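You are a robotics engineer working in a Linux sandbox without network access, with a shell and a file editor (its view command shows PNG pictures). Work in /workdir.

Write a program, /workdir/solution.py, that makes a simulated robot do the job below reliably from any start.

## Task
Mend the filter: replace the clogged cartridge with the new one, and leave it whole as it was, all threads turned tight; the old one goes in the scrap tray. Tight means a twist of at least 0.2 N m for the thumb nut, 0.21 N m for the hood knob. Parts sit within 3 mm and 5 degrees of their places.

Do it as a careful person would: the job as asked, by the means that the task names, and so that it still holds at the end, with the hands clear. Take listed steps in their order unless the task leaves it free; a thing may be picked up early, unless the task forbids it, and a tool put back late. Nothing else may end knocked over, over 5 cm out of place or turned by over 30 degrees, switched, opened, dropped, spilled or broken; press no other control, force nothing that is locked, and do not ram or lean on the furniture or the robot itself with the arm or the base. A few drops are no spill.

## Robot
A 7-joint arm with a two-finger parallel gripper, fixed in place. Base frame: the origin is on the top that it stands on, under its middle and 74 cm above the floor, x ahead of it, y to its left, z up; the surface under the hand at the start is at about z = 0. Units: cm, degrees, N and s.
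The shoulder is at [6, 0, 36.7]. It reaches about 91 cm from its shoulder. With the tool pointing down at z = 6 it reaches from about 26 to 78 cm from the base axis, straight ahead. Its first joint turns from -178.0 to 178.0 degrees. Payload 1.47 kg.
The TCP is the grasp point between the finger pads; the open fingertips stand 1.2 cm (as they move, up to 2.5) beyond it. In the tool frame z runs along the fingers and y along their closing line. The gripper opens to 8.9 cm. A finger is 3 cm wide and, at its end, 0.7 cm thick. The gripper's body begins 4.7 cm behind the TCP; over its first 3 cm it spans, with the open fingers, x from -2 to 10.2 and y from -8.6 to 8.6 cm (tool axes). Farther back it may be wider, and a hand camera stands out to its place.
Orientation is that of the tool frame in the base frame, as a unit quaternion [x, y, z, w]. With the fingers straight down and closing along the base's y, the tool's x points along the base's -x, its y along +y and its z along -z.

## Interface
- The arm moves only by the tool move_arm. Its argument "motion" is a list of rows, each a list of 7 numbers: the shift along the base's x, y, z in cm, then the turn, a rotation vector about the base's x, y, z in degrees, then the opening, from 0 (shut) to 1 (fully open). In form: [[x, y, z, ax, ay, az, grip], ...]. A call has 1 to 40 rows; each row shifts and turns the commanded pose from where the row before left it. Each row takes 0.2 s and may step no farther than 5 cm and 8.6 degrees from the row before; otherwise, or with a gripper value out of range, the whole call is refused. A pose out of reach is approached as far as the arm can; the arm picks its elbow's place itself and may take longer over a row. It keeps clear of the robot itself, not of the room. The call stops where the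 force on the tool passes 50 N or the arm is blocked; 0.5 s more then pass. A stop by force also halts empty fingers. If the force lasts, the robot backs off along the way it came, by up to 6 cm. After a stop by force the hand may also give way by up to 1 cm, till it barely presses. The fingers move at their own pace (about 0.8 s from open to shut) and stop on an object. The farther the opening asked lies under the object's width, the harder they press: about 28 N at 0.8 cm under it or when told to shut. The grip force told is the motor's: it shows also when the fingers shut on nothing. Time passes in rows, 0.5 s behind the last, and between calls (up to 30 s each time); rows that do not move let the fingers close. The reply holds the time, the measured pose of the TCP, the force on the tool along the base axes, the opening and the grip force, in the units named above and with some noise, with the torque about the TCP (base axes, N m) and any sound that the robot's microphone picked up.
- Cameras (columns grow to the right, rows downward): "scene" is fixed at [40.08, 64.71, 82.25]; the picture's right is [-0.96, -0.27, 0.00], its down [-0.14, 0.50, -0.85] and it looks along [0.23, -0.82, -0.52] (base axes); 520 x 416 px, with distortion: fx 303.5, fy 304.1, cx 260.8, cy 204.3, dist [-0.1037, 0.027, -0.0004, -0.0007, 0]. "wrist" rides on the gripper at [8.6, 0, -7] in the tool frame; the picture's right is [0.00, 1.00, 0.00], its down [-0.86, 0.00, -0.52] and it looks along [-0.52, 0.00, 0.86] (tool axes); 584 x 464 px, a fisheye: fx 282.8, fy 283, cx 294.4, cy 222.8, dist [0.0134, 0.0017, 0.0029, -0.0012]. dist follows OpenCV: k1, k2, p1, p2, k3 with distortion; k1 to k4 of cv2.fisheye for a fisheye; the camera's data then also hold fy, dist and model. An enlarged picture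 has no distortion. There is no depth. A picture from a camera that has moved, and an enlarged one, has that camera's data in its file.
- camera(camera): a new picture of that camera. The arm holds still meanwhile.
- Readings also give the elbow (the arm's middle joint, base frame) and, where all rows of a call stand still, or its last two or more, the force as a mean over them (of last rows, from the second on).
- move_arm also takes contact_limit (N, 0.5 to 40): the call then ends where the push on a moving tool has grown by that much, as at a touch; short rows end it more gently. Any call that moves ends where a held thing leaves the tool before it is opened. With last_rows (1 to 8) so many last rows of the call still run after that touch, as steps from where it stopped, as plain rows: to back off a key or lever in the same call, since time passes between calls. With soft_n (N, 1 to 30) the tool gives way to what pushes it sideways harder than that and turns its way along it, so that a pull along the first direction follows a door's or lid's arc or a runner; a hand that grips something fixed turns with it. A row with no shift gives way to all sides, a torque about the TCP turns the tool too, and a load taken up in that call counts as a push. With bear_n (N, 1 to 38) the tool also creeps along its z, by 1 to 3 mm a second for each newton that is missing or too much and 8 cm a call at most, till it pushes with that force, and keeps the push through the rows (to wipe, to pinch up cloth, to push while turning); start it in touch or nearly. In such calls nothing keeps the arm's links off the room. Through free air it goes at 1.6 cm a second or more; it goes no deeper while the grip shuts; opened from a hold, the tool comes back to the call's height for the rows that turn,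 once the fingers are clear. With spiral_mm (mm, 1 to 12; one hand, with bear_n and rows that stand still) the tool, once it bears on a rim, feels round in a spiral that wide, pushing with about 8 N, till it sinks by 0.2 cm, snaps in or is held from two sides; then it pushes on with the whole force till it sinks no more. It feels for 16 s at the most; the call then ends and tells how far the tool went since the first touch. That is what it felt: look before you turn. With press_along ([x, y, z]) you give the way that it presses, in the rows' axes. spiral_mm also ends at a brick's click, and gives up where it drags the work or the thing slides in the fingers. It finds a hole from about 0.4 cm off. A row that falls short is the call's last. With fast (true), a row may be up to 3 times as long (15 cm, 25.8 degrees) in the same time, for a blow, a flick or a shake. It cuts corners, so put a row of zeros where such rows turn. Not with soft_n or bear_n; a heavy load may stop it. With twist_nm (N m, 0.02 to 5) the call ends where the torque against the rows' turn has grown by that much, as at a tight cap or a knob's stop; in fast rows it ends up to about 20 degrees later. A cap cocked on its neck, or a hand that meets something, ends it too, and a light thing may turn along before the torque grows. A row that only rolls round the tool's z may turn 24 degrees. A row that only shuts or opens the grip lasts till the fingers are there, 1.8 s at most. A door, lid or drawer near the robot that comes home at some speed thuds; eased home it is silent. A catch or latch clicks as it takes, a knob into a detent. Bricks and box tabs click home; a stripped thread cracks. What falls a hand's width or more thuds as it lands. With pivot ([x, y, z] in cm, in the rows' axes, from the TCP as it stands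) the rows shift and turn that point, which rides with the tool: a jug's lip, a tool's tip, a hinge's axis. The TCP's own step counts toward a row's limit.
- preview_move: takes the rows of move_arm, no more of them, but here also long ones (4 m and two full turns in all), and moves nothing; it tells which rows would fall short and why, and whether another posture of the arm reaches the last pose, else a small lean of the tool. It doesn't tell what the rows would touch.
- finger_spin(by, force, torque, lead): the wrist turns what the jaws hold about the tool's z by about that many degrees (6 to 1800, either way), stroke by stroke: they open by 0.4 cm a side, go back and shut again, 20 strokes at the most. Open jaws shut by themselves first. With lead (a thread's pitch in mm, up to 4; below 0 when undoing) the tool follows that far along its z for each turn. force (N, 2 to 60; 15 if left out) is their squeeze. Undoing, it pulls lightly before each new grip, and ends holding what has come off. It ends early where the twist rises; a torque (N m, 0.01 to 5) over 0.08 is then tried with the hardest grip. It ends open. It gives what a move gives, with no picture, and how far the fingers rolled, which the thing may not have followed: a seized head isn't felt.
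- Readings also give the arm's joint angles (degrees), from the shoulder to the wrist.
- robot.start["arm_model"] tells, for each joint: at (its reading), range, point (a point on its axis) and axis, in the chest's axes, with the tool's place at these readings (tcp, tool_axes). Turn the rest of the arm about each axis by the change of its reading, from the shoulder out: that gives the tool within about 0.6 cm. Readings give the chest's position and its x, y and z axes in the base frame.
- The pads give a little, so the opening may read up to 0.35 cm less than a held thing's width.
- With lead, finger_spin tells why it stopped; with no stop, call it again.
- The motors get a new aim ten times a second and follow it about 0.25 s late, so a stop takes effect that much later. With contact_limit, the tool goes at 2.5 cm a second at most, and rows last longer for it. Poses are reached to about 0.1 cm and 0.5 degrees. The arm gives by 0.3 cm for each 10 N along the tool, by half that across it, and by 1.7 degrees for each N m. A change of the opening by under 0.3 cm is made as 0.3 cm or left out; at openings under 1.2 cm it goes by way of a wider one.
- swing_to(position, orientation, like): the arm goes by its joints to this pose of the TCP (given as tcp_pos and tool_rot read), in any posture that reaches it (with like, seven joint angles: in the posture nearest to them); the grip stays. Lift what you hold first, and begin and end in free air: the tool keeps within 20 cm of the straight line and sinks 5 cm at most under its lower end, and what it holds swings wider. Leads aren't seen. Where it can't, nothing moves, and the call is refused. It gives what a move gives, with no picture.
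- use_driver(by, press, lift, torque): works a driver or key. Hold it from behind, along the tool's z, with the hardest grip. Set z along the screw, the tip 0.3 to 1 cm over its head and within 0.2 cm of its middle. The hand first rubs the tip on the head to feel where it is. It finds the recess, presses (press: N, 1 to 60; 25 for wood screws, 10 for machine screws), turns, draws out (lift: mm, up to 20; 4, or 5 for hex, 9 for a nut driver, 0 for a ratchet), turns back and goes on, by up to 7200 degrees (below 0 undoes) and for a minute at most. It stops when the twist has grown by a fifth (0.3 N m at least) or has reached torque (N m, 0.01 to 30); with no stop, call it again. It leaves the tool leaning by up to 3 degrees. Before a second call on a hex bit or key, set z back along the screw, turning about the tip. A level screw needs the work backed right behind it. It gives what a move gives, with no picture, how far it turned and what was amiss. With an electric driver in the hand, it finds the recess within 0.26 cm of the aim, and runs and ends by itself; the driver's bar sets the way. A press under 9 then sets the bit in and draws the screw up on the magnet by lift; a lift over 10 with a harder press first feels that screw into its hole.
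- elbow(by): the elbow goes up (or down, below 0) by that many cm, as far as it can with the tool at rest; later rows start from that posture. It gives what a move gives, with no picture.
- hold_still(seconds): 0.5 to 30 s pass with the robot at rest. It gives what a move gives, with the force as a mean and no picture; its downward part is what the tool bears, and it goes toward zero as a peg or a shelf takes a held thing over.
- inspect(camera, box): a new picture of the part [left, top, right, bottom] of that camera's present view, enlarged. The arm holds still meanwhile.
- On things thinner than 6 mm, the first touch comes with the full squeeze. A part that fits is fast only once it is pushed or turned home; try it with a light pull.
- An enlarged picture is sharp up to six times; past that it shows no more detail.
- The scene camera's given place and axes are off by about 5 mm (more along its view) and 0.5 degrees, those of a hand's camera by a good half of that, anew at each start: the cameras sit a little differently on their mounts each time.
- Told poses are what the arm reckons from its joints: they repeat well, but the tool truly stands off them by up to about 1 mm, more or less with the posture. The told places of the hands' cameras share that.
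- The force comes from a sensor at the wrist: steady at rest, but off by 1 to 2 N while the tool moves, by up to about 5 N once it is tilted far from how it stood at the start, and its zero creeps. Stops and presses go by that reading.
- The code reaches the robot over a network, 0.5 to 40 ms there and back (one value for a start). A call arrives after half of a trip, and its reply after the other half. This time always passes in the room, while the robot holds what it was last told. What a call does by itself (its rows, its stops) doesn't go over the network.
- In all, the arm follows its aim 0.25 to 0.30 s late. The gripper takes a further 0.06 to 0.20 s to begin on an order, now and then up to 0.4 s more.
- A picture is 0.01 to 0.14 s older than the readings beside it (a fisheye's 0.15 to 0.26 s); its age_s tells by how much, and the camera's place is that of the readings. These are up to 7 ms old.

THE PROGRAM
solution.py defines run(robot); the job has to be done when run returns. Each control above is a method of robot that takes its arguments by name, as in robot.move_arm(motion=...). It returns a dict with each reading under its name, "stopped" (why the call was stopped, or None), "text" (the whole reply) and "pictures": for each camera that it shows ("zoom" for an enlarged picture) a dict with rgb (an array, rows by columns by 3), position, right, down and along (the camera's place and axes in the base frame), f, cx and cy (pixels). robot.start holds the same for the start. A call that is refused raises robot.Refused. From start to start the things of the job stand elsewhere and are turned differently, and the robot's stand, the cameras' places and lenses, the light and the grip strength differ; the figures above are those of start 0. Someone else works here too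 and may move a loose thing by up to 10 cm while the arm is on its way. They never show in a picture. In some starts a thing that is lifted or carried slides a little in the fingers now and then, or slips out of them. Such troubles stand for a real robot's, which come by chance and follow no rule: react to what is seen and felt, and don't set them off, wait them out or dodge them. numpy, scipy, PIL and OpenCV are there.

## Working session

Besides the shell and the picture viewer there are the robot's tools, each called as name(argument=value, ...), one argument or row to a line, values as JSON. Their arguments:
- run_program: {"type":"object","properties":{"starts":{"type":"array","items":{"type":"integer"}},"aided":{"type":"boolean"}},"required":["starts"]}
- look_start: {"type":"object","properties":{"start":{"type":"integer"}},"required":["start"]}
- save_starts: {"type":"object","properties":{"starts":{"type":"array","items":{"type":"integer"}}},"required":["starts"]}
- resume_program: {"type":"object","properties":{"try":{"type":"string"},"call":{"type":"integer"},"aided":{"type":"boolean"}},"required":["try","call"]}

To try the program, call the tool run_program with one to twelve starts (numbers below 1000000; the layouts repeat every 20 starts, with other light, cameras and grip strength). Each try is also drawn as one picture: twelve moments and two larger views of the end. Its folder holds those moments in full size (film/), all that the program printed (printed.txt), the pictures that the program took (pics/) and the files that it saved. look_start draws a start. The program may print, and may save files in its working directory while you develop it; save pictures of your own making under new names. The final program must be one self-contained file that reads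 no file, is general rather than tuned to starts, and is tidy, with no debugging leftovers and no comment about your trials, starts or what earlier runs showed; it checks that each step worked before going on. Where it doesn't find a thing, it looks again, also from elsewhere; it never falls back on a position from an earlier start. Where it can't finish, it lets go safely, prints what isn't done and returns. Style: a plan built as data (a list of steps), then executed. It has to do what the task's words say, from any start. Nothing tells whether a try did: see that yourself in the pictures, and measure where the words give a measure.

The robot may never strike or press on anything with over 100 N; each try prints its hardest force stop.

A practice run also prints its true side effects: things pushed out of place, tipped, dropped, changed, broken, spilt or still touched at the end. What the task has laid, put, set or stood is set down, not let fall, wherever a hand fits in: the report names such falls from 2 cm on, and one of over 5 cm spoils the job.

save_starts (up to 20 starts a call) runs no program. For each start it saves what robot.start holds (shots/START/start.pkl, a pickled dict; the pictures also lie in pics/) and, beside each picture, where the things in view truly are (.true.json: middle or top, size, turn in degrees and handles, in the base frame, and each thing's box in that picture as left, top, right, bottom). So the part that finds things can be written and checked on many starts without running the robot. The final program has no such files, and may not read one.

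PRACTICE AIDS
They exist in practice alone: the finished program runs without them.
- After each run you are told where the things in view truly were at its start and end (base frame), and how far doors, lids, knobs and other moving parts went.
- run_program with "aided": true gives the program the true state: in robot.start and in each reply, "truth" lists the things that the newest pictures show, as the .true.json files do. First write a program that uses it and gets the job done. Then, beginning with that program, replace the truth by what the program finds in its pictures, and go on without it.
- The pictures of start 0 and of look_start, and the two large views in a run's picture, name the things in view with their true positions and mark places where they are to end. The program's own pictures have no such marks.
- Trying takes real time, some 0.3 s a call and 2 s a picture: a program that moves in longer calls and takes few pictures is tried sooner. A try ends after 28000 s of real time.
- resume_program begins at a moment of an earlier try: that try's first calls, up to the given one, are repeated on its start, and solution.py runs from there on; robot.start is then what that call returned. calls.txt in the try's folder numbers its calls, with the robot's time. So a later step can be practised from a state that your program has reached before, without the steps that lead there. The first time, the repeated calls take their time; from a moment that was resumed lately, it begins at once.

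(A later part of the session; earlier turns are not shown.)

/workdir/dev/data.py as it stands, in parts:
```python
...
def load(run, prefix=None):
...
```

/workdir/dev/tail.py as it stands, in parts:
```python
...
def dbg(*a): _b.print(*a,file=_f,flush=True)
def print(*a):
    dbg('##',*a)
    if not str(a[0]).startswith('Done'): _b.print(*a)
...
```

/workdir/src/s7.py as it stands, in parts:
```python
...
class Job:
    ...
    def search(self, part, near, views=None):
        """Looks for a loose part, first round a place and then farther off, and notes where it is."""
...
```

```bash
cd /workdir; cat > dev/sm.py <<'E'
import sys,re,glob,numpy as np
for d in sorted(glob.glob(f'/workdir/runs/{sys.argv[1]}_start*')):
    L=[l.rstrip() for l in open(d+'/dbg.txt')]; out=[]; cur=None; last=0
    for i,l in enumerate(L):
        s=l.strip()
        if s.startswith('> tighten'): cur=[]
        if cur is not None and s.startswith('. '):
            m=re.search(r'Tz (\S+)',s)
            if m: cur.append(float(m[1]))
        if cur is not None and s.startswith('## '):
            out.append('T%s z%.2f'%(np.sort(cur)[-3:].round(2).tolist(),cur[0])); cur=None
        if s.startswith('. ') and re.search(r'force|blocked',s) : out.append('\n     '+s[:170])
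        if 'REFUSED' in s or 'Traceback' in s or 'Stopped' in s: out.append('\n     '+s[:170])
        if s.startswith('< seen_on_rod'): last=s
    n=lambda w: sum(w in l for l in L)
    print(d.split('/')[-1],'slips',n('slipped'),'search',n('> search'),'spiral',n('spiral_mm'),'bear',n('bear_n'),'heard',n('heard'),*out)
E
python3 dev/sm.py 029
```

```text
029_start20 slips 0 search 1 spiral 0 bear 0 heard 0 
     . 7 t11 [45.96, -12.12, 16.46] h-13 p0.1 F [-0.1, 0.1, 0.8] Tz -0.01 o 0.0 21.7 contact_limit=3 stopped in row 17: the force on the tool changed b 
     . 93 t135 [45.97, -12.03, 15.69] h75 p0.1 F [0.1, 0.2, 0.0] Tz 0.01 o 3.09 18.5 contact_limit=5 stopped in row 3: the force on the tool changed by 
     . 100 t145 [45.98, -12.02, 15.49] h75 p0.0 F [0.3, 0.2, 0.4] Tz -0.02 o 3.09 18.4 contact_limit=5 stopped in row 3: the force on the tool changed by 
     . 107 t155 [45.98, -12.03, 15.54] h75 p-0.0 F [-0.2, 0.4, 0.4] Tz 0.01 o 3.09 18.0 contact_limit=5 stopped in row 3: the force on the tool changed by 
     . 114 t165 [45.99, -11.98, 15.53] h75 p-0.2 F [0.5, 0.3, 0.2] Tz 0.01 o 3.09 18.0 contact_limit=5 stopped in row 3: the force on the tool changed by 
     . 125 t185 [47.82, -1.63, 2.84] h38 p0.0 F [0.4, 0.0, 0.7] Tz 0.0 o 3.09 18.6 contact_limit=3 stopped in row 8: the force on the tool changed by 
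     . 145 t220 [56.39, -5.98, 8.39] h-16 p0.1 F [-0.2, 0.2, 0.5] Tz 0.01 o 5.85 16.0 contact_limit=3 stopped in row 8: the force on the tool changed by 
     . 189 t290 [46.0, -12.02, 13.19] h75 p0.0 F [0.7, 0.1, 0.0] Tz 0.02 o 2.52 18.7 contact_limit=5 stopped in row 3: the force on the tool changed by 
     . 196 t300 [45.99, -12.04, 13.18] h75 p0.1 F [0.7, 0.1, 0.3] Tz 0.03 o 2.52 16.4 contact_limit=5 stopped in row 2: the force on the tool changed by 
     . 203 t310 [45.98, -12.09, 13.27] h75 p-0.2 F [0.9, -0.5, 0.3] Tz 0.02 o 2.52 17.0 contact_limit=5 stopped in row 3: the force on the tool changed by 
     . 210 t319 [45.99, -12.01, 13.33] h76 p0.1 F [1.3, -0.1, 0.3] Tz 0.03 o 2.52 16.5 contact_limit=5 stopped in row 3: the force on the tool changed by 
     . 217 t330 [45.96, -12.01, 13.4] h76 p0.3 F [1.5, 0.1, 0.2] Tz 0.02 o 2.52 17.0 contact_limit=5 stopped in row 3: the force on the tool changed by 
     . 224 t339 [45.99, -12.0, 13.43] h76 p0.2 F [1.4, -0.1, -0.1] Tz 0.02 o 2.52 18.5 contact_limit=5 stopped in row 3: the force on the tool changed by 
     . 235 t360 [40.84, 2.08, 2.84] h43 p0.1 F [0.7, 0.4, 0.2] Tz 0.0 o 2.52 18.7 contact_limit=3 stopped in row 8: the force on the tool changed by 
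     . 256 t399 [64.0, -12.08, 2.93] h-11 p0.1 F [0.3, 0.5, 0.4] Tz 0.0 o 2.37 18.2 contact_limit=3 stopped in row 8: the force on the tool changed by 
     . 278 t440 [28.98, -10.49, 6.34] h-10 p0.2 F [0.3, 0.6, 1.3] Tz 0.0 o 3.93 16.6 contact_limit=3 stopped in row 7: the force on the tool changed by 
     . 300 t477 [45.98, -12.07, 9.0] h-36 p0.3 F [1.8, 1.1, 0.3] Tz 0.0 o 3.87 18.2 contact_limit=6 stopped in row 24: the force on the tool changed b 
     . 318 t505 [45.98, -12.08, 11.41] h-31 p-0.2 F [0.5, 0.5, 0.0] Tz 0.0 o 2.31 17.4 contact_limit=6 stopped in row 13: the force on the tool changed b 
     . 336 t534 [45.97, -12.12, 13.62] h75 p-0.0 F [0.8, 0.4, 0.7] Tz 0.02 o 2.52 17.6 contact_limit=6 stopped in row 9: the force on the tool changed by 
     . 425 t670 [45.98, -12.0, 11.39] h14 p0.1 F [0.2, 0.4, 0.0] Tz 0.0 o 5.85 16.6 contact_limit=6 stopped in row 24: the force on the tool changed b 
     . 453 t713 [46.05, -12.18, 15.79] h76 p0.0 F [0.7, 0.5, 0.7] Tz -0.01 o 3.09 18.2 contact_limit=6 stopped in row 5: the force on the tool changed by 
     . 454 t714 [46.17, -11.88, 15.83] h36 p0.3 F [3.1, 1.0, -1.1] Tz 0.02 o 3.15 15.7 twist_nm=0.12 stopped in row 4: the force on the tool passed its
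029_start21 slips 0 search 1 spiral 0 bear 0 heard 0 
     . 7 t11 [56.18, -7.0, 16.47] h-7 p0.1 F [-0.1, 0.0, 0.5] Tz 0.01 o 0.0 22.3 contact_limit=3 stopped in row 17: the force on the tool changed b 
     . 93 t144 [56.01, -7.0, 15.59] h83 p0.0 F [-2.4, 0.7, 0.4] Tz -0.02 o 3.13 18.0 contact_limit=5 stopped in row 4: the force on the tool changed by 
     . 100 t154 [56.02, -7.03, 15.53] h83 p-0.2 F [-1.7, 0.2, 0.3] Tz -0.03 o 3.13 18.0 contact_limit=5 stopped in row 4: the force on the tool changed by 
     . 107 t164 [56.02, -6.99, 15.54] h83 p-0.2 F [-2.9, 2.3, 0.5] Tz -0.01 o 3.13 17.6 contact_limit=5 stopped in row 4: the force on the tool changed by 
     . 114 t174 [55.97, -7.03, 15.62] h83 p0.0 F [-2.6, 0.5, 0.3] Tz -0.01 o 3.13 17.7 contact_limit=5 stopped in row 4: the force on the tool changed by 
     . 125 t195 [68.15, -7.04, 2.89] h44 p-0.0 F [-0.1, -0.3, 0.7] Tz -0.01 o 3.13 17.4 contact_limit=3 stopped in row 8: the force on the tool changed by 
     . 145 t232 [62.21, 3.35, 8.35] h-7 p-0.1 F [-0.1, 0.0, 0.3] Tz 0.0 o 5.8 16.9 contact_limit=3 stopped in row 9: the force on the tool changed by 
     . 189 t303 [56.01, -7.01, 13.12] h83 p-0.0 F [-3.2, 0.8, 0.1] Tz -0.04 o 2.52 18.9 contact_limit=5 stopped in row 4: the force on the tool changed by 
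     . 196 t314 [56.0, -7.02, 13.17] h83 p0.0 F [-3.0, 0.8, 0.3] Tz -0.04 o 2.52 16.4 contact_limit=5 stopped in row 4: the force on the tool changed by 
     . 203 t324 [56.02, -7.02, 13.24] h83 p-0.2 F [-2.4, 0.9, 0.1] Tz 0.01 o 2.52 18.7 contact_limit=5 stopped in row 4: the force on the tool changed by 
     . 210 t334 [56.0, -7.01, 13.35] h83 p0.0 F [-1.9, 0.6, 0.4] Tz -0.01 o 2.52 18.7 contact_limit=5 stopped in row 4: the force on the tool changed by 
     . 217 t345 [56.03, -7.01, 13.37] h83 p-0.1 F [-1.6, 0.4, 0.2] Tz -0.01 o 2.52 18.3 contact_limit=5 stopped in row 4: the force on the tool changed by 
     . 224 t355 [56.01, -7.05, 13.44] h83 p-0.0 F [-2.8, 0.9, 0.3] Tz 0.01 o 2.52 18.4 contact_limit=5 stopped in row 4: the force on the tool changed by 
     . 235 t378 [65.26, -14.77, 2.84] h27 p0.2 F [0.2, 0.2, 0.9] Tz -0.02 o 2.52 18.2 contact_limit=3 stopped in row 8: the force on the tool changed by 
     . 256 t417 [45.51, 5.67, 2.96] h-53 p-0.1 F [-0.5, 0.0, 0.9] Tz -0.02 o 2.38 18.4 contact_limit=3 stopped in row 8: the force on the tool changed by 
     . 278 t457 [39.33, -5.31, 6.32] h-48 p-0.2 F [0.5, 0.1, 1.0] Tz -0.01 o 3.96 18.0 contact_limit=3 stopped in row 7: the force on the tool changed by 
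     . 300 t495 [56.11, -7.05, 8.99] h-39 p0.1 F [-0.1, -0.1, 1.5] Tz -0.01 o 3.96 18.1 contact_limit=6 stopped in row 24: the force on the tool changed b 
     . 318 t523 [56.08, -7.06, 11.46] h-53 p0.2 F [-0.4, -0.4, 0.8] Tz 0.0 o 2.38 18.4 contact_limit=6 stopped in row 13: the force on the tool changed b 
     . 337 t554 [55.99, -7.05, 13.27] h83 p-0.2 F [1.1, 0.5, -1.0] Tz 0.0 o 2.56 17.3 contact_limit=6 stopped in row 9: the force on the tool changed by 
     . 422 t684 [56.03, -7.06, 11.36] h33 p-0.1 F [0.0, 1.1, 0.8] Tz -0.02 o 5.83 16.3 contact_limit=6 stopped in row 24: the force on the tool changed b 
     . 450 t727 [56.01, -7.03, 15.78] h83 p0.0 F [0.2, 0.1, 0.7] Tz 0.01 o 3.17 18.0 contact_limit=6 stopped in row 5: the force on the tool changed by
029_start22 slips 0 search 1 spiral 0 bear 0 heard 0 
     . 7 t11 [41.0, 3.21, 16.51] h5 p0.1 F [-0.1, 0.0, 0.8] Tz 0.0 o 0.0 22.2 contact_limit=3 stopped in row 17: the force on the tool changed b 
     . 93 t134 [41.01, 2.98, 15.76] h94 p0.1 F [1.7, 0.6, -0.1] Tz -0.03 o 3.17 18.4 contact_limit=5 stopped in row 3: the force on the tool changed by 
     . 100 t144 [41.01, 2.98, 15.6] h94 p0.2 F [4.0, -1.0, -0.3] Tz 0.01 o 3.17 17.7 contact_limit=5 stopped in row 3: the force on the tool changed by 
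     . 107 t154 [41.01, 2.99, 15.67] h94 p-0.1 F [1.0, -0.4, -0.2] Tz 0.0 o 3.17 17.7 contact_limit=5 stopped in row 3: the force on the tool changed by 
     . 114 t163 [40.99, 2.97, 15.72] h95 p-0.0 F [4.3, -0.8, -0.5] Tz -0.01 o 3.17 18.4 contact_limit=5 stopped in row 4: the force on the tool changed by 
     . 125 t184 [51.36, 2.97, 2.97] h44 p0.0 F [-0.2, -0.1, 0.4] Tz 0.01 o 3.17 17.7 contact_limit=3 stopped in row 8: the force on the tool changed by 
     . 145 t222 [46.86, -7.38, 8.49] h-19 p0.0 F [0.2, 0.1, 0.1] Tz 0.01 o 5.84 16.5 contact_limit=3 stopped in row 8: the force on the tool changed by 
     . 189 t290 [41.02, 3.0, 13.23] h94 p-0.1 F [2.9, 0.9, -0.2] Tz -0.01 o 2.59 18.2 contact_limit=5 stopped in row 3: the force on the tool changed by 
     . 196 t300 [41.0, 2.95, 13.3] h94 p0.2 F [4.8, -0.1, 0.0] Tz -0.01 o 2.59 18.3 contact_limit=5 stopped in row 4: the force on the tool changed by 
     . 203 t310 [41.0, 3.02, 13.37] h94 p-0.1 F [3.5, 0.5, -0.8] Tz -0.02 o 2.59 17.8 contact_limit=5 stopped in row 3: the force on the tool changed by 
     . 210 t319 [41.01, 2.97, 13.48] h94 p-0.0 F [4.8, -0.2, -1.4] Tz 0.01 o 2.56 18.6 contact_limit=5 stopped in row 3: the force on the tool changed by 
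     . 217 t328 [41.01, 2.99, 13.43] h94 p-0.0 F [4.0, -0.9, -0.3] Tz -0.01 o 2.56 18.0 contact_limit=5 stopped in row 3: the force on the tool changed by 
     . 224 t338 [41.0, 2.98, 13.54] h94 p0.1 F [4.0, -0.5, -0.4] Tz -0.01 o 2.56 18.0 contact_limit=5 stopped in row 4: the force on the tool changed by 
     . 235 t359 [48.66, 12.2, 3.01] h64 p0.0 F [0.1, 0.0, -0.5] Tz 0.01 o 2.53 14.8 contact_limit=3 stopped in row 7: the force on the tool changed by 
     . 256 t396 [56.44, 8.68, 3.02] h9 p0.0 F [-0.3, 0.2, 0.5] Tz 0.0 o 2.37 18.2 contact_limit=3 stopped in row 9: the force on the tool changed by 
     . 278 t436 [27.48, 5.25, 6.35] h11 p-0.1 F [-0.7, -0.5, 2.4] Tz 0.0 o 3.97 18.3 contact_limit=3 stopped in row 7: the force on the tool changed by 
     . 300 t474 [40.91, 3.04, 9.02] h9 p-0.0 F [-0.4, -0.4, 0.5] Tz -0.01 o 3.87 18.5 contact_limit=6 stopped in row 24: the force on the tool changed b 
     . 318 t501 [40.98, 3.01, 11.55] h9 p0.0 F [-0.2, 0.0, 0.5] Tz -0.01 o 2.37 18.1 contact_limit=6 stopped in row 13: the force on the tool changed b 
     . 336 t530 [41.01, 2.92, 13.54] h94 p-0.0 F [2.6, 2.0, -0.6] Tz -0.02 o 2.53 16.9 contact_limit=6 stopped in row 9: the force on the tool changed by 
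     . 416 t655 [40.91, 2.98, 11.47] h41 p-0.1 F [0.0, -0.4, -1.7] Tz 0.0 o 5.79 17.2 contact_limit=6 stopped in row 24: the force on the tool changed b 
     . 444 t698 [41.01, 2.93, 15.73] h95 p0.0 F [-0.3, -0.1, 0.5] Tz -0.01 o 3.17 18.2 contact_limit=6 stopped in row 5: the force on the tool changed by
029_start23 slips 0 search 1 spiral 0 bear 0 heard 0 
     . 8 t11 [40.88, -17.28, 16.43] h-20 p-0.3 F [-0.3, -0.1, 0.9] Tz 0.0 o 0.0 22.6 contact_limit=3 stopped in row 17: the force on the tool changed b 
     . 94 t138 [40.99, -16.97, 15.62] h67 p-0.1 F [-0.9, 0.5, 0.2] Tz 0.02 o 3.16 17.9 contact_limit=5 stopped in row 4: the force on the tool changed by 
     . 101 t148 [40.98, -16.98, 15.39] h67 p-0.1 F [0.2, -0.2, 0.2] Tz 0.02 o 3.16 17.6 contact_limit=5 stopped in row 3: the force on the tool changed by 
     . 108 t158 [41.01, -16.96, 15.51] h67 p0.1 F [0.1, -0.1, 0.2] Tz 0.02 o 3.16 17.9 contact_limit=5 stopped in row 3: the force on the tool changed by 
     . 115 t168 [41.0, -16.98, 15.53] h68 p-0.0 F [-0.1, 0.0, 0.2] Tz 0.02 o 3.16 17.0 contact_limit=5 stopped in row 3: the force on the tool changed by 
     . 126 t189 [53.02, -16.95, 2.73] h32 p0.1 F [-0.2, -0.2, 0.6] Tz 0.0 o 3.16 17.9 contact_limit=3 stopped in row 8: the force on the tool changed by 
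     . 146 t225 [49.78, -27.34, 8.36] h-19 p0.3 F [-0.4, 0.2, 0.5] Tz 0.0 o 5.85 16.6 contact_limit=3 stopped in row 8: the force on the tool changed by 
     . 190 t295 [41.02, -16.94, 13.09] h67 p-0.1 F [-0.2, 0.1, 0.2] Tz 0.02 o 2.55 17.9 contact_limit=5 stopped in row 3: the force on the tool changed by 
     . 197 t304 [41.01, -16.95, 13.21] h68 p-0.1 F [0.0, -0.1, 0.0] Tz 0.02 o 2.55 18.4 contact_limit=5 stopped in row 3: the force on the tool changed by 
     . 204 t314 [41.01, -16.96, 13.2] h68 p-0.1 F [-0.4, -0.1, 0.2] Tz 0.04 o 2.55 17.5 contact_limit=5 stopped in row 3: the force on the tool changed by 
     . 211 t323 [41.03, -16.92, 13.31] h68 p0.1 F [-0.4, -0.1, 0.2] Tz 0.0 o 2.55 18.3 contact_limit=5 stopped in row 3: the force on the tool changed by 
     . 218 t332 [41.02, -16.97, 13.34] h67 p0.0 F [0.0, -0.1, 0.0] Tz 0.01 o 2.55 18.5 contact_limit=5 stopped in row 3: the force on the tool changed by 
     . 225 t342 [41.0, -16.98, 13.38] h68 p0.2 F [-0.6, 0.2, 0.1] Tz 0.02 o 2.55 18.3 contact_limit=5 stopped in row 3: the force on the tool changed by 
     . 236 t364 [38.47, -2.25, 2.67] h37 p0.1 F [-0.1, 0.0, 0.1] Tz 0.0 o 2.55 18.1 contact_limit=3 stopped in row 8: the force on the tool changed by 
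     . 257 t401 [60.76, -24.19, 2.87] h-22 p-0.0 F [-0.2, -0.3, 0.5] Tz 0.01 o 2.21 18.1 contact_limit=3 stopped in row 8: the force on the tool changed by 
     . 279 t442 [24.43, -15.5, 6.36] h-22 p0.2 F [-0.1, -0.2, -0.2] Tz 0.01 o 3.94 18.1 contact_limit=3 stopped in row 7: the force on the tool changed by 
     . 301 t481 [41.05, -17.0, 8.91] h11 p0.0 F [-0.3, -0.1, 0.8] Tz -0.01 o 3.91 18.5 contact_limit=6 stopped in row 24: the force on the tool changed b 
     . 319 t509 [41.1, -17.0, 11.47] h8 p-0.2 F [0.0, 0.2, -0.2] Tz 0.01 o 2.35 18.5 contact_limit=6 stopped in row 13: the force on the tool changed b 
     . 337 t538 [41.03, -16.88, 13.61] h68 p0.1 F [-0.3, 0.1, 1.0] Tz 0.03 o 2.52 17.4 contact_limit=6 stopped in row 9: the force on the tool changed by 
     . 438 t683 [41.03, -16.95, 11.53] h-19 p0.2 F [1.4, -0.4, -0.9] Tz 0.01 o 5.85 16.8 contact_limit=6 stopped in row 24: the force on the tool changed b 
     . 466 t727 [41.0, -16.96, 15.61] h67 p0.0 F [0.0, -0.4, 0.5] Tz 0.01 o 3.2 18.7 contact_limit=6 stopped in row 5: the force on the tool changed by
029_start24 slips 0 search 1 spiral 0 bear 0 heard 0 
     . 7 t11 [43.38, -33.51, 16.48] h-37 p0.2 F [-0.1, 0.1, 0.8] Tz 0.0 o 0.0 22.1 contact_limit=3 stopped in row 17: the force on the tool changed b 
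     . 93 t130 [43.16, -33.21, 15.69] h52 p-0.0 F [0.2, 0.0, 0.1] Tz 0.02 o 3.15 17.6 contact_limit=5 stopped in row 3: the force on the tool changed by 
     . 100 t139 [43.15, -33.2, 15.54] h52 p0.1 F [0.2, -0.1, 0.3] Tz 0.03 o 3.15 18.3 contact_limit=5 stopped in row 3: the force on the tool changed by 
     . 107 t148 [43.16, -33.22, 15.63] h52 p-0.2 F [0.3, -0.1, 0.3] Tz 0.01 o 3.15 17.4 contact_limit=5 stopped in row 3: the force on the tool changed by 
     . 114 t157 [43.13, -33.23, 15.63] h52 p-0.2 F [0.3, -0.1, 0.2] Tz 0.02 o 3.15 18.2 contact_limit=5 stopped in row 3: the force on the tool changed by 
     . 125 t180 [31.33, -35.43, 2.92] h-88 p-0.2 F [0.1, -0.2, 0.5] Tz 0.0 o 3.15 18.0 contact_limit=3 stopped in row 8: the force on the tool changed by 
     . 146 t217 [40.93, -20.0, 8.48] h14 p0.1 F [0.0, 0.2, 0.3] Tz -0.01 o 5.81 17.2 contact_limit=3 stopped in row 8: the force on the tool changed by 
     . 190 t284 [43.09, -33.28, 13.13] h52 p0.1 F [-3.7, 0.1, 0.5] Tz 0.0 o 2.52 17.5 contact_limit=5 stopped in row 3: the force on the tool changed by 
     . 197 t293 [43.11, -33.28, 13.21] h52 p-0.0 F [-3.8, 0.0, 0.7] Tz 0.0 o 2.52 17.8 contact_limit=5 stopped in row 4: the force on the tool changed by 
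     . 204 t302 [43.08, -33.29, 13.3] h53 p-0.3 F [-2.6, 0.4, 0.7] Tz -0.02 o 2.52 18.2 contact_limit=5 stopped in row 3: the force on the tool changed by 
     . 211 t312 [43.12, -33.28, 13.32] h52 p-0.3 F [-3.1, 1.3, 0.4] Tz -0.02 o 2.52 17.9 contact_limit=5 stopped in row 3: the force on the tool changed by 
< truncated lines 103-168 >
... 0.2] Tz 0.03 o 2.52 18.4 contact_limit=5 stopped in row 3: the force on the tool changed by 
     . 217 t341 [51.04, -11.89, 13.46] h78 p0.2 F [1.2, 1.9, -0.5] Tz 0.02 o 2.52 18.8 contact_limit=5 stopped in row 3: the force on the tool changed by 
     . 224 t351 [51.01, -11.88, 13.46] h78 p0.0 F [0.8, 1.9, 0.1] Tz 0.03 o 2.52 18.3 contact_limit=5 stopped in row 3: the force on the tool changed by 
     . 235 t375 [47.34, -2.2, 2.84] h-22 p0.0 F [-0.2, -0.7, 0.3] Tz 0.0 o 2.52 18.0 contact_limit=3 stopped in row 8: the force on the tool changed by 
     . 256 t411 [60.14, -4.43, 2.88] h-14 p-0.1 F [0.0, -0.2, 0.5] Tz 0.0 o 2.28 18.0 contact_limit=3 stopped in row 8: the force on the tool changed by 
     . 278 t451 [34.36, -10.4, 6.4] h-16 p-0.0 F [-0.2, -0.4, 0.4] Tz 0.0 o 3.84 18.0 contact_limit=3 stopped in row 7: the force on the tool changed by 
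     . 300 t489 [50.98, -12.02, 8.92] h-42 p-0.1 F [-0.3, -0.2, 0.7] Tz 0.0 o 4.0 18.9 contact_limit=6 stopped in row 24: the force on the tool changed b 
     . 321 t524 [50.97, -11.95, 11.34] h-24 p0.1 F [-0.2, -0.6, 0.6] Tz 0.0 o 2.24 17.2 contact_limit=6 stopped in row 13: the force on the tool changed b 
     . 342 t558 [51.0, -11.95, 13.32] h77 p-0.1 F [0.5, -0.5, -1.5] Tz 0.01 o 2.52 15.4 contact_limit=6 stopped in row 9: the force on the tool changed by 
     . 428 t690 [50.97, -11.92, 11.35] h-10 p-0.1 F [-0.4, -0.5, -1.3] Tz -0.01 o 5.76 16.9 contact_limit=6 stopped in row 24: the force on the tool changed b 
     . 457 t735 [50.98, -12.06, 15.79] h77 p-0.1 F [-0.3, -0.7, 0.3] Tz -0.01 o 3.2 18.5 contact_limit=6 stopped in row 6: the force on the tool changed by
029_start28 slips 0 search 1 spiral 0 bear 0 heard 0 
     . 7 t11 [50.93, -7.22, 16.46] h-9 p0.0 F [-0.2, 0.1, 0.7] Tz 0.01 o 0.0 22.0 contact_limit=3 stopped in row 17: the force on the tool changed b 
     . 93 t139 [51.0, -7.09, 15.81] h82 p0.0 F [2.8, -1.1, 0.0] Tz 0.0 o 3.13 17.9 contact_limit=5 stopped in row 3: the force on the tool changed by 
     . 100 t150 [51.01, -7.08, 15.53] h82 p-0.2 F [3.1, -2.0, 0.0] Tz -0.03 o 3.13 18.2 contact_limit=5 stopped in row 3: the force on the tool changed by 
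     . 107 t159 [51.0, -7.06, 15.61] h83 p0.1 F [2.6, -2.2, -0.2] Tz -0.03 o 3.13 17.5 contact_limit=5 stopped in row 2: the force on the tool changed by 
     . 118 t180 [61.42, -6.91, 2.98] h44 p-0.2 F [-0.1, -0.1, 0.1] Tz 0.0 o 3.13 16.7 contact_limit=3 stopped in row 8: the force on the tool changed by 
     . 141 t223 [52.97, 4.79, 8.41] h5 p-0.1 F [0.0, -0.2, -0.5] Tz 0.0 o 5.81 16.4 contact_limit=3 stopped in row 8: the force on the tool changed by 
     . 188 t299 [50.99, -7.03, 13.39] h83 p0.0 F [3.9, -2.4, -0.2] Tz -0.01 o 2.51 18.7 contact_limit=5 stopped in row 3: the force on the tool changed by 
     . 195 t310 [50.96, -7.12, 13.19] h83 p-0.2 F [3.4, -1.8, 0.1] Tz -0.02 o 2.51 16.2 contact_limit=5 stopped in row 3: the force on the tool changed by 
     . 202 t319 [50.99, -7.04, 13.31] h82 p0.0 F [3.7, -2.1, -0.1] Tz 0.0 o 2.51 18.4 contact_limit=5 stopped in row 3: the force on the tool changed by 
     . 209 t329 [50.98, -7.06, 13.34] h83 p-0.1 F [3.4, -1.8, 0.2] Tz -0.01 o 2.51 17.9 contact_limit=5 stopped in row 4: the force on the tool changed by 
     . 216 t338 [50.98, -7.05, 13.41] h82 p-0.1 F [3.4, -1.9, 0.1] Tz -0.01 o 2.51 18.5 contact_limit=5 stopped in row 3: the force on the tool changed by 
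     . 223 t348 [50.99, -7.06, 13.48] h82 p-0.3 F [3.1, -2.0, -0.1] Tz -0.01 o 2.51 19.2 contact_limit=5 stopped in row 3: the force on the tool changed by 
     . 234 t370 [60.05, -14.7, 2.88] h36 p0.3 F [0.5, 0.1, 0.6] Tz 0.0 o 2.51 18.0 contact_limit=3 stopped in row 8: the force on the tool changed by 
     . 255 t407 [67.75, -13.2, 2.87] h-11 p0.2 F [0.3, -0.1, 0.4] Tz 0.01 o 2.32 18.1 contact_limit=3 stopped in row 8: the force on the tool changed by 
     . 277 t448 [33.91, -5.28, 6.37] h-9 p0.1 F [0.4, -0.3, 0.1] Tz 0.01 o 3.89 17.8 contact_limit=3 stopped in row 7: the force on the tool changed by 
     . 299 t485 [50.85, -6.92, 9.01] h-13 p0.1 F [0.7, -0.8, 0.3] Tz 0.01 o 4.0 18.0 contact_limit=6 stopped in row 24: the force on the tool changed b 
     . 317 t513 [50.9, -7.05, 11.44] h-11 p0.0 F [0.4, -0.3, -0.1] Tz 0.01 o 2.32 17.7 contact_limit=6 stopped in row 13: the force on the tool changed b 
     . 335 t541 [50.99, -7.04, 13.5] h82 p-0.1 F [2.5, -1.3, -0.3] Tz -0.01 o 2.51 16.8 contact_limit=6 stopped in row 10: the force on the tool changed b 
     . 416 t672 [50.9, -7.05, 11.39] h45 p0.1 F [0.7, -0.3, -1.9] Tz 0.01 o 5.75 17.2 contact_limit=6 stopped in row 24: the force on the tool changed b 
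     . 445 t716 [51.0, -7.05, 15.57] h82 p-0.2 F [2.1, -1.1, -0.6] Tz 0.02 o 3.08 15.9 contact_limit=6 stopped in row 5: the force on the tool changed by
029_start29 slips 1 search 2 spiral 0 bear 0 heard 0 
     . 7 t10 [45.93, -12.26, 16.54] h-11 p-0.1 F [-0.2, -0.2, 0.7] Tz 0.01 o 0.0 21.6 contact_limit=3 stopped in row 17: the force on the tool changed b 
     . 93 t129 [46.08, -11.94, 15.71] h75 p-0.2 F [-1.5, -0.1, 0.1] Tz 0.03 o 3.07 18.5 contact_limit=5 stopped in row 4: the force on the tool changed by 
     . 100 t139 [46.05, -11.99, 15.56] h75 p-0.1 F [-1.1, 0.1, -0.3] Tz 0.02 o 3.07 18.1 contact_limit=5 stopped in row 3: the force on the tool changed by 
     . 107 t148 [46.09, -11.93, 15.57] h76 p-0.1 F [-3.0, 0.3, 0.0] Tz -0.03 o 3.07 18.0 contact_limit=5 stopped in row 3: the force on the tool changed by 
     . 114 t158 [46.07, -11.94, 15.66] h76 p-0.1 F [-2.3, 0.7, 0.0] Tz 0.02 o 3.07 17.9 contact_limit=5 stopped in row 4: the force on the tool changed by 
     . 125 t178 [48.01, -1.62, 2.91] h38 p-0.0 F [-0.2, -0.1, 0.4] Tz -0.01 o 3.07 18.3 contact_limit=3 stopped in row 8: the force on the tool changed by 
     . 145 t213 [55.41, -19.74, 8.52] h-10 p0.2 F [0.1, -0.1, -0.1] Tz -0.01 o 5.77 16.3 contact_limit=3 stopped in row 8: the force on the tool changed by 
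     . 189 t279 [46.05, -12.01, 13.22] h76 p0.0 F [-1.8, -0.3, 0.1] Tz 0.01 o 2.52 17.9 contact_limit=5 stopped in row 3: the force on the tool changed by 
     . 196 t289 [46.09, -11.97, 13.26] h75 p-0.3 F [-1.1, -0.5, 0.0] Tz 0.0 o 2.52 18.7 contact_limit=5 stopped in row 3: the force on the tool changed by 
     . 203 t298 [46.08, -12.01, 13.33] h76 p-0.1 F [-1.3, -0.3, 0.1] Tz 0.01 o 2.52 18.0 contact_limit=5 stopped in row 3: the force on the tool changed by 
     . 210 t308 [46.08, -12.0, 13.33] h76 p-0.3 F [-2.7, -0.5, 0.2] Tz -0.02 o 2.52 19.2 contact_limit=5 stopped in row 4: the force on the tool changed by 
     . 217 t317 [46.08, -11.95, 13.48] h76 p-0.2 F [-1.1, -0.4, 0.1] Tz 0.0 o 2.52 16.7 contact_limit=5 stopped in row 3: the force on the tool changed by 
     . 224 t327 [46.08, -11.96, 13.58] h75 p-0.1 F [-1.1, -0.6, -0.5] Tz 0.0 o 2.52 18.9 contact_limit=5 stopped in row 4: the force on the tool changed by 
     . 235 t349 [40.92, -2.84, 2.9] h-14 p0.2 F [0.4, -0.1, 0.6] Tz -0.02 o 2.52 18.3 contact_limit=3 stopped in row 8: the force on the tool changed by 
     . 256 t384 [39.41, -23.69, 2.93] h-21 p-0.1 F [0.4, -0.1, 1.6] Tz -0.01 o 2.23 18.1 contact_limit=3 stopped in row 8: the force on the tool changed by 
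     . 278 t423 [29.49, -10.42, 6.66] h-19 p-0.1 F [0.2, 0.3, 1.0] Tz -0.02 o 3.89 16.8 contact_limit=3 stopped in row 6: the force on the tool changed by 
     . 300 t460 [46.18, -11.98, 9.07] h-29 p0.1 F [0.2, 0.0, 1.2] Tz -0.02 o 3.92 18.5 contact_limit=6 stopped in row 24: the force on the tool changed b 
     . 318 t486 [46.24, -11.99, 11.55] h-31 p0.0 F [0.5, -0.8, 0.3] Tz -0.02 o 2.2 16.5 contact_limit=6 stopped in row 13: the force on the tool changed b 
     . 336 t514 [46.11, -11.91, 13.63] h76 p0.1 F [0.6, -0.2, 0.4] Tz -0.02 o 2.52 16.5 contact_limit=6 stopped in row 9: the force on the tool changed by 
     . 454 t690 [46.23, -11.94, 11.35] h10 p-0.1 F [0.6, -0.1, -1.1] Tz -0.03 o 5.83 16.6 contact_limit=6 stopped in row 24: the force on the tool changed b 
     . 494 t744 [46.27, -12.01, 15.84] h75 p0.0 F [0.2, 0.2, 1.0] Tz -0.03 o 3.19 17.7 contact_limit=6 stopped in row 5: the force on the tool changed by
029_start30 slips 0 search 1 spiral 0 bear 0 heard 0 
     . 7 t10 [45.5, -16.64, 16.44] h-21 p0.2 F [-0.3, -0.1, 0.9] Tz 0.02 o 0.0 22.2 contact_limit=3 stopped in row 17: the force on the tool changed b 
     . 93 t135 [45.97, -16.98, 15.65] h70 p0.1 F [0.9, -0.3, -0.4] Tz 0.05 o 3.15 18.5 contact_limit=5 stopped in row 3: the force on the tool changed by 
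     . 100 t145 [45.99, -16.96, 15.48] h70 p0.2 F [0.3, -0.2, 0.0] Tz 0.04 o 3.13 18.1 contact_limit=5 stopped in row 4: the force on the tool changed by 
     . 107 t154 [46.0, -16.98, 15.55] h69 p0.1 F [-0.2, -0.7, -0.3] Tz 0.04 o 3.15 18.0 contact_limit=5 stopped in row 3: the force on the tool changed by 
     . 114 t163 [45.99, -16.99, 15.57] h70 p-0.1 F [0.1, -0.2, 0.0] Tz 0.06 o 3.13 17.7 contact_limit=5 stopped in row 3: the force on the tool changed by 
     . 125 t183 [50.14, -5.74, 2.83] h34 p-0.1 F [-0.2, 0.1, 0.5] Tz 0.02 o 3.13 17.6 contact_limit=3 stopped in row 9: the force on the tool changed by 
     . 145 t219 [38.47, -3.98, 8.44] h-16 p-0.2 F [-0.7, 0.8, 1.9] Tz 0.01 o 5.84 16.2 contact_limit=3 stopped in row 7: the force on the tool changed by 
     . 189 t286 [45.98, -16.99, 13.13] h70 p-0.0 F [0.6, 0.4, -0.3] Tz 0.04 o 2.53 18.0 contact_limit=5 stopped in row 3: the force on the tool changed by 
     . 196 t296 [45.94, -17.03, 13.17] h70 p-0.3 F [-0.3, -0.1, 0.2] Tz 0.03 o 2.53 18.2 contact_limit=5 stopped in row 3: the force on the tool changed by 
     . 203 t305 [46.0, -17.0, 13.25] h70 p-0.0 F [0.9, 0.7, 0.2] Tz 0.05 o 2.53 18.0 contact_limit=5 stopped in row 3: the force on the tool changed by 
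     . 210 t314 [45.97, -16.97, 13.32] h70 p0.0 F [0.8, -0.1, 0.4] Tz 0.02 o 2.53 18.6 contact_limit=5 stopped in row 3: the force on the tool changed by 
     . 217 t324 [45.98, -17.0, 13.39] h70 p-0.1 F [-0.1, 0.4, -0.3] Tz 0.03 o 2.53 18.7 contact_limit=5 stopped in row 3: the force on the tool changed by 
     . 224 t333 [45.99, -17.01, 13.43] h70 p0.2 F [-0.1, -0.4, -0.1] Tz 0.03 o 2.53 17.8 contact_limit=5 stopped in row 3: the force on the tool changed by 
     . 235 t354 [56.4, -11.04, 2.78] h39 p0.0 F [0.3, -0.2, 0.3] Tz 0.02 o 2.53 19.0 contact_limit=3 stopped in row 8: the force on the tool changed by 
     . 256 t390 [52.71, -28.7, 2.85] h-8 p0.2 F [0.4, 0.1, 0.5] Tz 0.01 o 2.37 18.5 contact_limit=3 stopped in row 8: the force on the tool changed by 
     . 278 t432 [29.29, -15.49, 6.38] h-8 p-0.1 F [-0.1, 0.2, 0.9] Tz 0.01 o 3.91 17.9 contact_limit=3 stopped in row 7: the force on the tool changed by 
     . 300 t471 [46.03, -16.99, 9.04] h-10 p-0.1 F [-0.1, -0.3, 0.8] Tz 0.02 o 3.96 17.5 contact_limit=6 stopped in row 24: the force on the tool changed b 
     . 318 t498 [46.01, -17.08, 11.47] h-9 p-0.1 F [0.0, 0.0, 1.1] Tz 0.02 o 2.37 18.2 contact_limit=6 stopped in row 13: the force on the tool changed b 
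     . 336 t527 [45.98, -16.95, 13.47] h70 p-0.0 F [0.1, -0.1, 1.0] Tz 0.02 o 2.6 16.8 contact_limit=6 stopped in row 9: the force on the tool changed by 
     . 430 t662 [46.02, -17.0, 11.34] h4 p0.0 F [0.3, 0.4, -0.3] Tz 0.02 o 5.8 17.0 contact_limit=6 stopped in row 24: the force on the tool changed b 
     . 458 t704 [45.93, -17.11, 15.8] h70 p-0.1 F [0.8, -0.4, 0.3] Tz 0.02 o 3.08 17.8 contact_limit=6 stopped in row 5: the force on the tool changed by
029_start31 slips 2 search 3 spiral 0 bear 0 heard 0 
     . 7 t10 [46.16, -17.35, 16.45] h-19 p-0.1 F [-0.5, 0.2, 0.6] Tz 0.0 o 0.0 22.1 contact_limit=3 stopped in row 17: the force on the tool changed b 
     . 93 t136 [45.93, -17.15, 15.65] h69 p-0.4 F [-0.1, -0.4, -0.3] Tz -0.01 o 3.08 18.8 contact_limit=5 stopped in row 3: the force on the tool changed by 
     . 100 t146 [46.05, -16.84, 15.46] h70 p-0.1 F [0.4, -0.3, -0.1] Tz 0.03 o 3.08 18.2 contact_limit=5 stopped in row 3: the force on the tool changed by 
     . 107 t156 [45.92, -17.15, 15.49] h70 p-0.4 F [-0.5, -0.7, -0.3] Tz 0.02 o 3.08 18.0 contact_limit=5 stopped in row 4: the force on the tool changed by 
     . 114 t165 [46.04, -16.84, 15.61] h71 p-0.3 F [0.2, -0.1, 0.2] Tz 0.01 o 3.08 18.6 contact_limit=5 stopped in row 3: the force on the tool changed by 
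     . 125 t185 [50.17, -5.56, 2.87] h34 p-0.1 F [-0.1, 0.2, 0.1] Tz -0.01 o 3.08 18.5 contact_limit=3 stopped in row 8: the force on the tool changed by 
     . 145 t221 [53.77, -26.01, 8.39] h-16 p-0.1 F [-0.5, 0.1, -1.4] Tz 0.01 o 5.84 16.8 contact_limit=3 stopped in row 8: the force on the tool changed by 
     . 189 t291 [45.96, -17.15, 13.18] h71 p-0.6 F [-0.5, -0.8, -0.2] Tz 0.01 o 2.52 16.6 contact_limit=5 stopped in row 3: the force on the tool changed by 
     . 196 t300 [46.04, -16.85, 13.21] h71 p-0.1 F [0.2, 0.3, 0.0] Tz 0.02 o 2.52 18.9 contact_limit=5 stopped in row 4: the force on the tool changed by 
     . 203 t310 [45.94, -17.21, 13.21] h71 p-0.6 F [-0.2, -0.5, -0.2] Tz 0.02 o 2.52 16.6 contact_limit=5 stopped in row 3: the force on the tool changed by 
     . 210 t320 [46.02, -16.88, 13.35] h72 p-0.1 F [0.2, -0.1, 0.0] Tz 0.02 o 2.52 16.5 contact_limit=5 stopped in row 3: the force on the tool changed by 
     . 217 t329 [45.95, -17.12, 13.38] h72 p-0.6 F [-1.3, -3.0, 0.1] Tz 0.0 o 2.52 16.7 contact_limit=5 stopped in row 3: the force on the tool changed by 
     . 224 t339 [45.96, -17.12, 13.42] h72 p-0.4 F [-1.6, -3.2, 0.1] Tz 0.0 o 2.52 18.2 contact_limit=5 stopped in row 4: the force on the tool changed by 
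     . 270 t431 [55.9, -13.46, 2.9] h-13 p0.0 F [-0.3, -0.4, 0.4] Tz -0.01 o 2.32 18.2 contact_limit=3 stopped in row 8: the force on the tool changed by 
     . 292 t472 [29.26, -15.33, 6.33] h-17 p0.3 F [0.2, -0.7, -0.1] Tz 0.0 o 3.88 16.7 contact_limit=3 stopped in row 7: the force on the tool changed by 
     . 314 t510 [45.94, -17.03, 8.98] h-18 p-0.1 F [-0.2, -0.6, 0.7] Tz -0.01 o 4.0 17.8 contact_limit=6 stopped in row 24: the force on the tool changed b 
     . 333 t538 [46.12, -16.99, 11.31] h-14 p0.1 F [-0.1, -0.6, 0.7] Tz -0.01 o 2.28 17.5 contact_limit=6 stopped in row 13: the force on the tool changed b 
     . 351 t566 [46.0, -16.98, 13.47] h69 p0.2 F [0.2, 0.1, -0.5] Tz -0.04 o 2.56 18.1 contact_limit=6 stopped in row 9: the force on the tool changed by 
     . 487 t788 [57.86, -14.77, 6.42] h-74 p0.2 F [0.0, -0.1, 0.2] Tz 0.01 o 5.76 17.0 contact_limit=3 stopped in row 39: the force on the tool changed b 
     . 533 t870 [57.79, -14.91, 5.46] h-75 p69.7 F [1.2, -1.5, -1.3] Tz -0.16 o 5.76 16.8 contact_limit=3 stopped in row 40: the force on the tool changed b 
     . 550 t898 [45.98, -16.97, 11.41] h-65 p0.1 F [-0.7, 0.3, -0.2] Tz 0.0 o 5.84 16.7 contact_limit=6 stopped in row 24: the force on the tool changed b 
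     . 590 t957 [46.0, -16.96, 16.12] h70 p-0.2 F [-0.5, 0.0, 0.3] Tz -0.01 o 3.08 16.4 contact_limit=6 stopped in row 5: the force on the tool changed by
```

View /workdir/runs/029_start31/film.png

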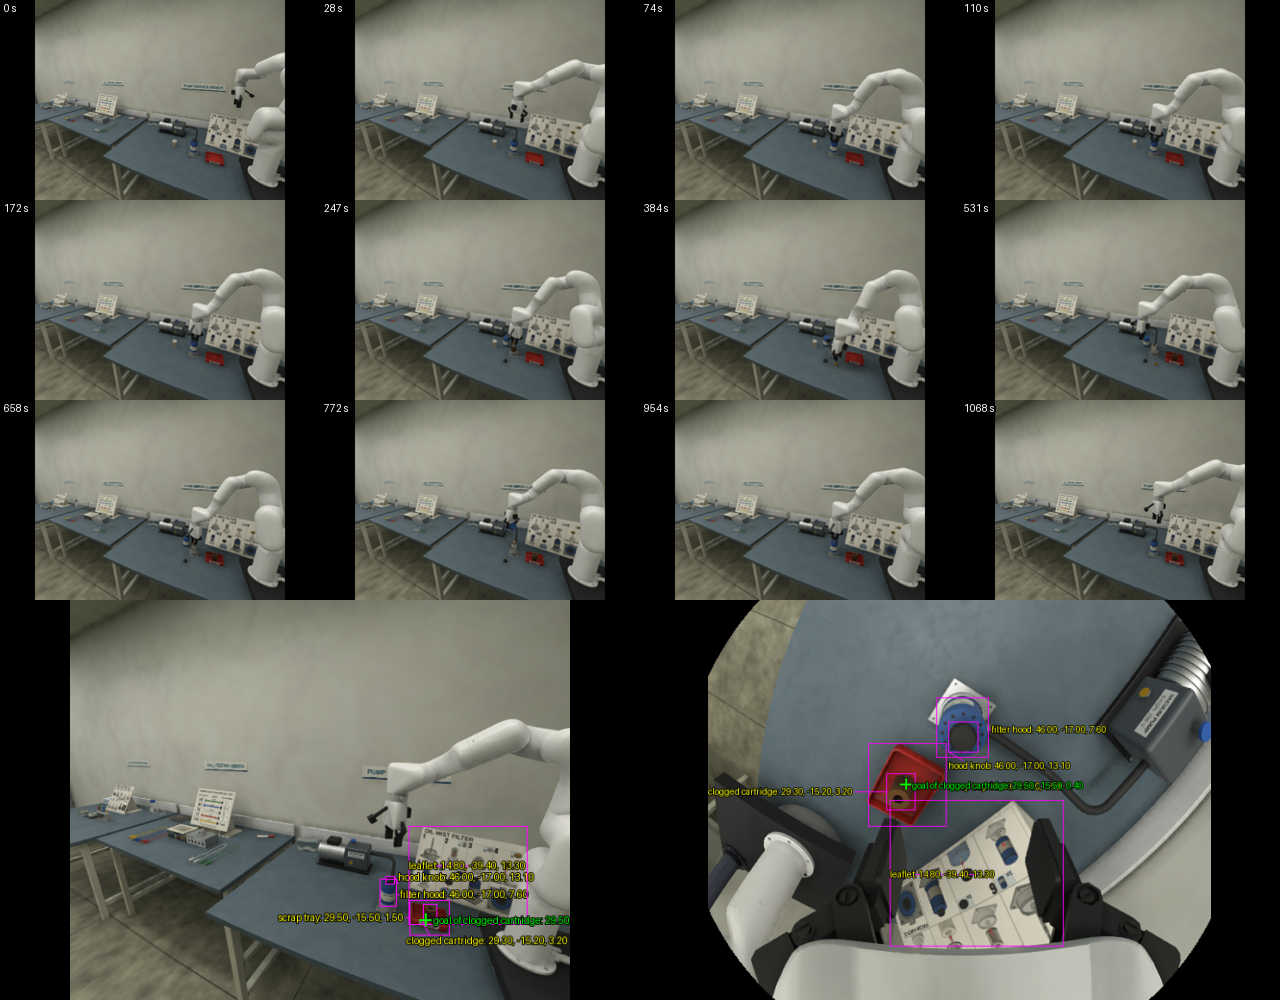

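```bash
cd /workdir; sed -i "s/if s.startswith('> tighten'): cur=\[\]/if s.startswith('## Done: screw on'): cur=[]; continue/; s/r'force|blocked'/r'passed its|blocked'/" dev/sm.py; sed -i "s/out.append('T%s z%.2f'%(np.sort(cur)\[-3:\].round(2).tolist(),cur\[0\]))/out.append('T%s'%(np.sort(cur)[-3:].round(2).tolist()))/" dev/sm.py; python3 dev/sm.py 029; grep -n -A22 '\. 448 ' runs/029_start20/dbg.txt | cut -c1-190; python3 - <<'E'
import pickle
R=pickle.load(open('/workdir/runs/029_start20/rec.pkl','rb'))
for n in (453,454): print(R[n][1]['motion'][:2],len(R[n][1]['motion']),R[n][2]['text'][:600])
E
```

```text
029_start20 slips 0 search 1 spiral 0 bear 0 heard 0 T[0.3, 0.32, 0.35] 
     . 454 t714 [46.17, -11.88, 15.83] h36 p0.3 F [3.1, 1.0, -1.1] Tz 0.02 o 3.15 15.7 twist_nm=0.12 stopped in row 4: the force on the tool passed its T[0.3, 0.31, 0.42]
029_start21 slips 0 search 1 spiral 0 bear 0 heard 0 T[0.26, 0.3, 0.32] T[0.3, 0.34, 0.37]
029_start22 slips 0 search 1 spiral 0 bear 0 heard 0 T[0.31, 0.31, 0.36] T[0.34, 0.36, 0.39]
029_start23 slips 0 search 1 spiral 0 bear 0 heard 0 T[0.32, 0.34, 0.34] T[0.31, 0.33, 0.38]
029_start24 slips 0 search 1 spiral 0 bear 0 heard 0 T[0.29, 0.31, 0.32] T[0.31, 0.32, 0.37]
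029_start25 slips 0 search 1 spiral 0 bear 0 heard 0 T[0.29, 0.35, 0.35] T[0.32, 0.35, 0.38]
029_start26 slips 0 search 1 spiral 0 bear 0 heard 0 T[0.29, 0.31, 0.37] T[0.42, 0.43, 0.43]
029_start27 slips 0 search 1 spiral 0 bear 0 heard 0 T[0.27, 0.3, 0.31] T[0.29, 0.33, 0.33]
029_start28 slips 0 search 1 spiral 0 bear 0 heard 0 T[0.29, 0.29, 0.36] T[0.39, 0.41, 0.42]
029_start29 slips 1 search 2 spiral 0 bear 0 heard 0 T[0.28, 0.32, 0.36] T[0.28, 0.29, 0.31]
029_start30 slips 0 search 1 spiral 0 bear 0 heard 0 T[0.29, 0.35, 0.36] T[0.3, 0.33, 0.33]
029_start31 slips 2 search 3 spiral 0 bear 0 heard 0 T[0.32, 0.33, 0.35] T[0.3, 0.4, 0.46]
758:  . 448 t705 [47.78, -1.75, 17.1] h-52 p0.1 F [0.6, 0.4, -0.2] Tz 0.0 o 3.09 18.4 
759-> lower_onto_rod hood knob 75.29
760-  . 449 t710 [46.1, -12.15, 17.08] h75 p-0.1 F [0.7, 0.3, -0.3] Tz 0.0 o 3.09 18.5 
761-  > in_hand hood knob
762-    . 450 inspect
763-       TRUTH hood knob [46.1, -12.3, 15.1] yaw 91.0 tilt 1
764-    . 451 t710 [46.1, -12.15, 17.07] h76 p0.0 F [0.8, 0.4, -0.4] Tz -0.01 o 3.09 18.8 
765-    = fit_shifted (d knob@[ 46.1  -12.15  14.25] lean 0/128, 0.70, 120)
766-    = fit_shifted (d knob@[ 46.06 -12.33  14.06] lean 0/98, 0.78, 120)
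767-  < in_hand ([-0.   -0.    2.83], 0.00)
768-  . 452 t711 [46.1, -12.14, 17.07] h76 p0.0 F [0.7, 0.3, -0.4] Tz -0.01 o 3.09 18.5 
769-  . 453 t713 [46.05, -12.18, 15.79] h76 p0.0 F [0.7, 0.5, 0.7] Tz -0.01 o 3.09 18.2 contact_limit=6 stopped in row 5: the force on the tool changed by
770-< lower_onto_rod [0.   0.   2.83]
771-> work_down hood knob [0.   0.   2.83] 13.10
772-< work_down True
773-> screw_on hood knob
774-  . 454 t714 [46.17, -11.88, 15.83] h36 p0.3 F [3.1, 1.0, -1.1] Tz 0.02 o 3.15 15.7 twist_nm=0.12 stopped in row 4: the force on the tool passed its
775-  . 455 t715 [46.02, -11.92, 15.75] h36 p-0.0 F [0.8, 0.4, -0.2] Tz -0.01 o 4.2 0.1 
776-  . 456 t716 [46.04, -11.89, 15.75] h76 p-0.1 F [0.7, 0.2, -0.2] Tz -0.01 o 4.2 0.0 
777-  . 457 t717 [46.02, -11.89, 15.74] h75 p-0.1 F [0.6, 0.3, -0.1] Tz -0.01 o 3.09 18.4 
778-  . 458 t724 [45.94, -12.15, 15.73] h-105 p-0.4 F [1.4, 1.0, 4.9] Tz 0.03 o 3.09 18.7 twist_nm=0.12 
779-  . 459 t725 [45.93, -12.15, 15.71] h-105 p-0.3 F [1.1, 0.2, 0.0] Tz -0.01 o 4.23 0.1 
780-  . 460 t727 [45.8, -12.14, 15.62] h75 p-0.2 F [0.8, 0.2, -0.1] Tz 0.0 o 4.23 0.0 
[[0.0, 0.0, -0.4666666666666668, 0.0, 0.0, 0.0, 0.3258426966292135], [0.0, 0.0, -0.4666666666666668, 0.0, 0.0, 0.0, 0.3258426966292135]] 6 clock: 712.6
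tcp_pos: [46.05, -12.18, 15.79]
tool_rot: [0.79, 0.613, 0.001, 0.001]
wrist_force: [0.7, 0.5, 0.7]
wrist_torque: [-0.06, 0.1, -0.01]
opening: 3.09
finger_force: 18.2
joint angles: [-0.7, 8.0, -16.0, 139.4, 4.0, 32.8, -95.6]
elbow: [15.09, -1.6, 65.01]
joints allow a turn about the tool's z of: [310.0, -80.0]
chest position: [-0.02, 0.01, 36.69]
chest axes: [[1.0, 0.0, 0.0], [0.0, 1.0, 0.0], [0.0, 0.0, 1.0]]
stopped in row 5: the force on the tool changed by as much as was asked; the commanded pose now lies on the row's line, as far along as the tool got
[[0.0, 0.0, -0.006250000000000089, 3.5539168361313506e-31, 0.0, -22.500000000000007, 0.3258426966292135], [0.0, 0.0, -0.006250000000000089, 0.0, -3.5539168361313506e-31, -22.499999999999996, 0.3258426966292135]] 8 clock: 713.8
tcp_pos: [46.17, -11.88, 15.83]
tool_rot: [0.952, 0.306, 0.002, -0.003]
wrist_force: [3.1, 1.0, -1.1]
wrist_torque: [0.0, 0.11, 0.02]
opening: 3.15
finger_force: 15.7
joint angles: [2.7, 8.3, -19.0, 139.1, 5.6, 33.2, -56.4]
elbow: [15.21, -1.29, 65.0]
joints allow a turn about the tool's z of: [270.0, -120.0]
chest position: [-0.02, 0.01, 36.69]
chest axes: [[1.0, 0.0, 0.0], [0.0, 1.0, 0.0], [0.0, 0.0, 1.0]]
stops so far: 1, the hardest at 50 N
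stopped in row 4: the force on the tool passed its limit at 50 N (the readings are from after the stop); the commanded pose is now the mea
```

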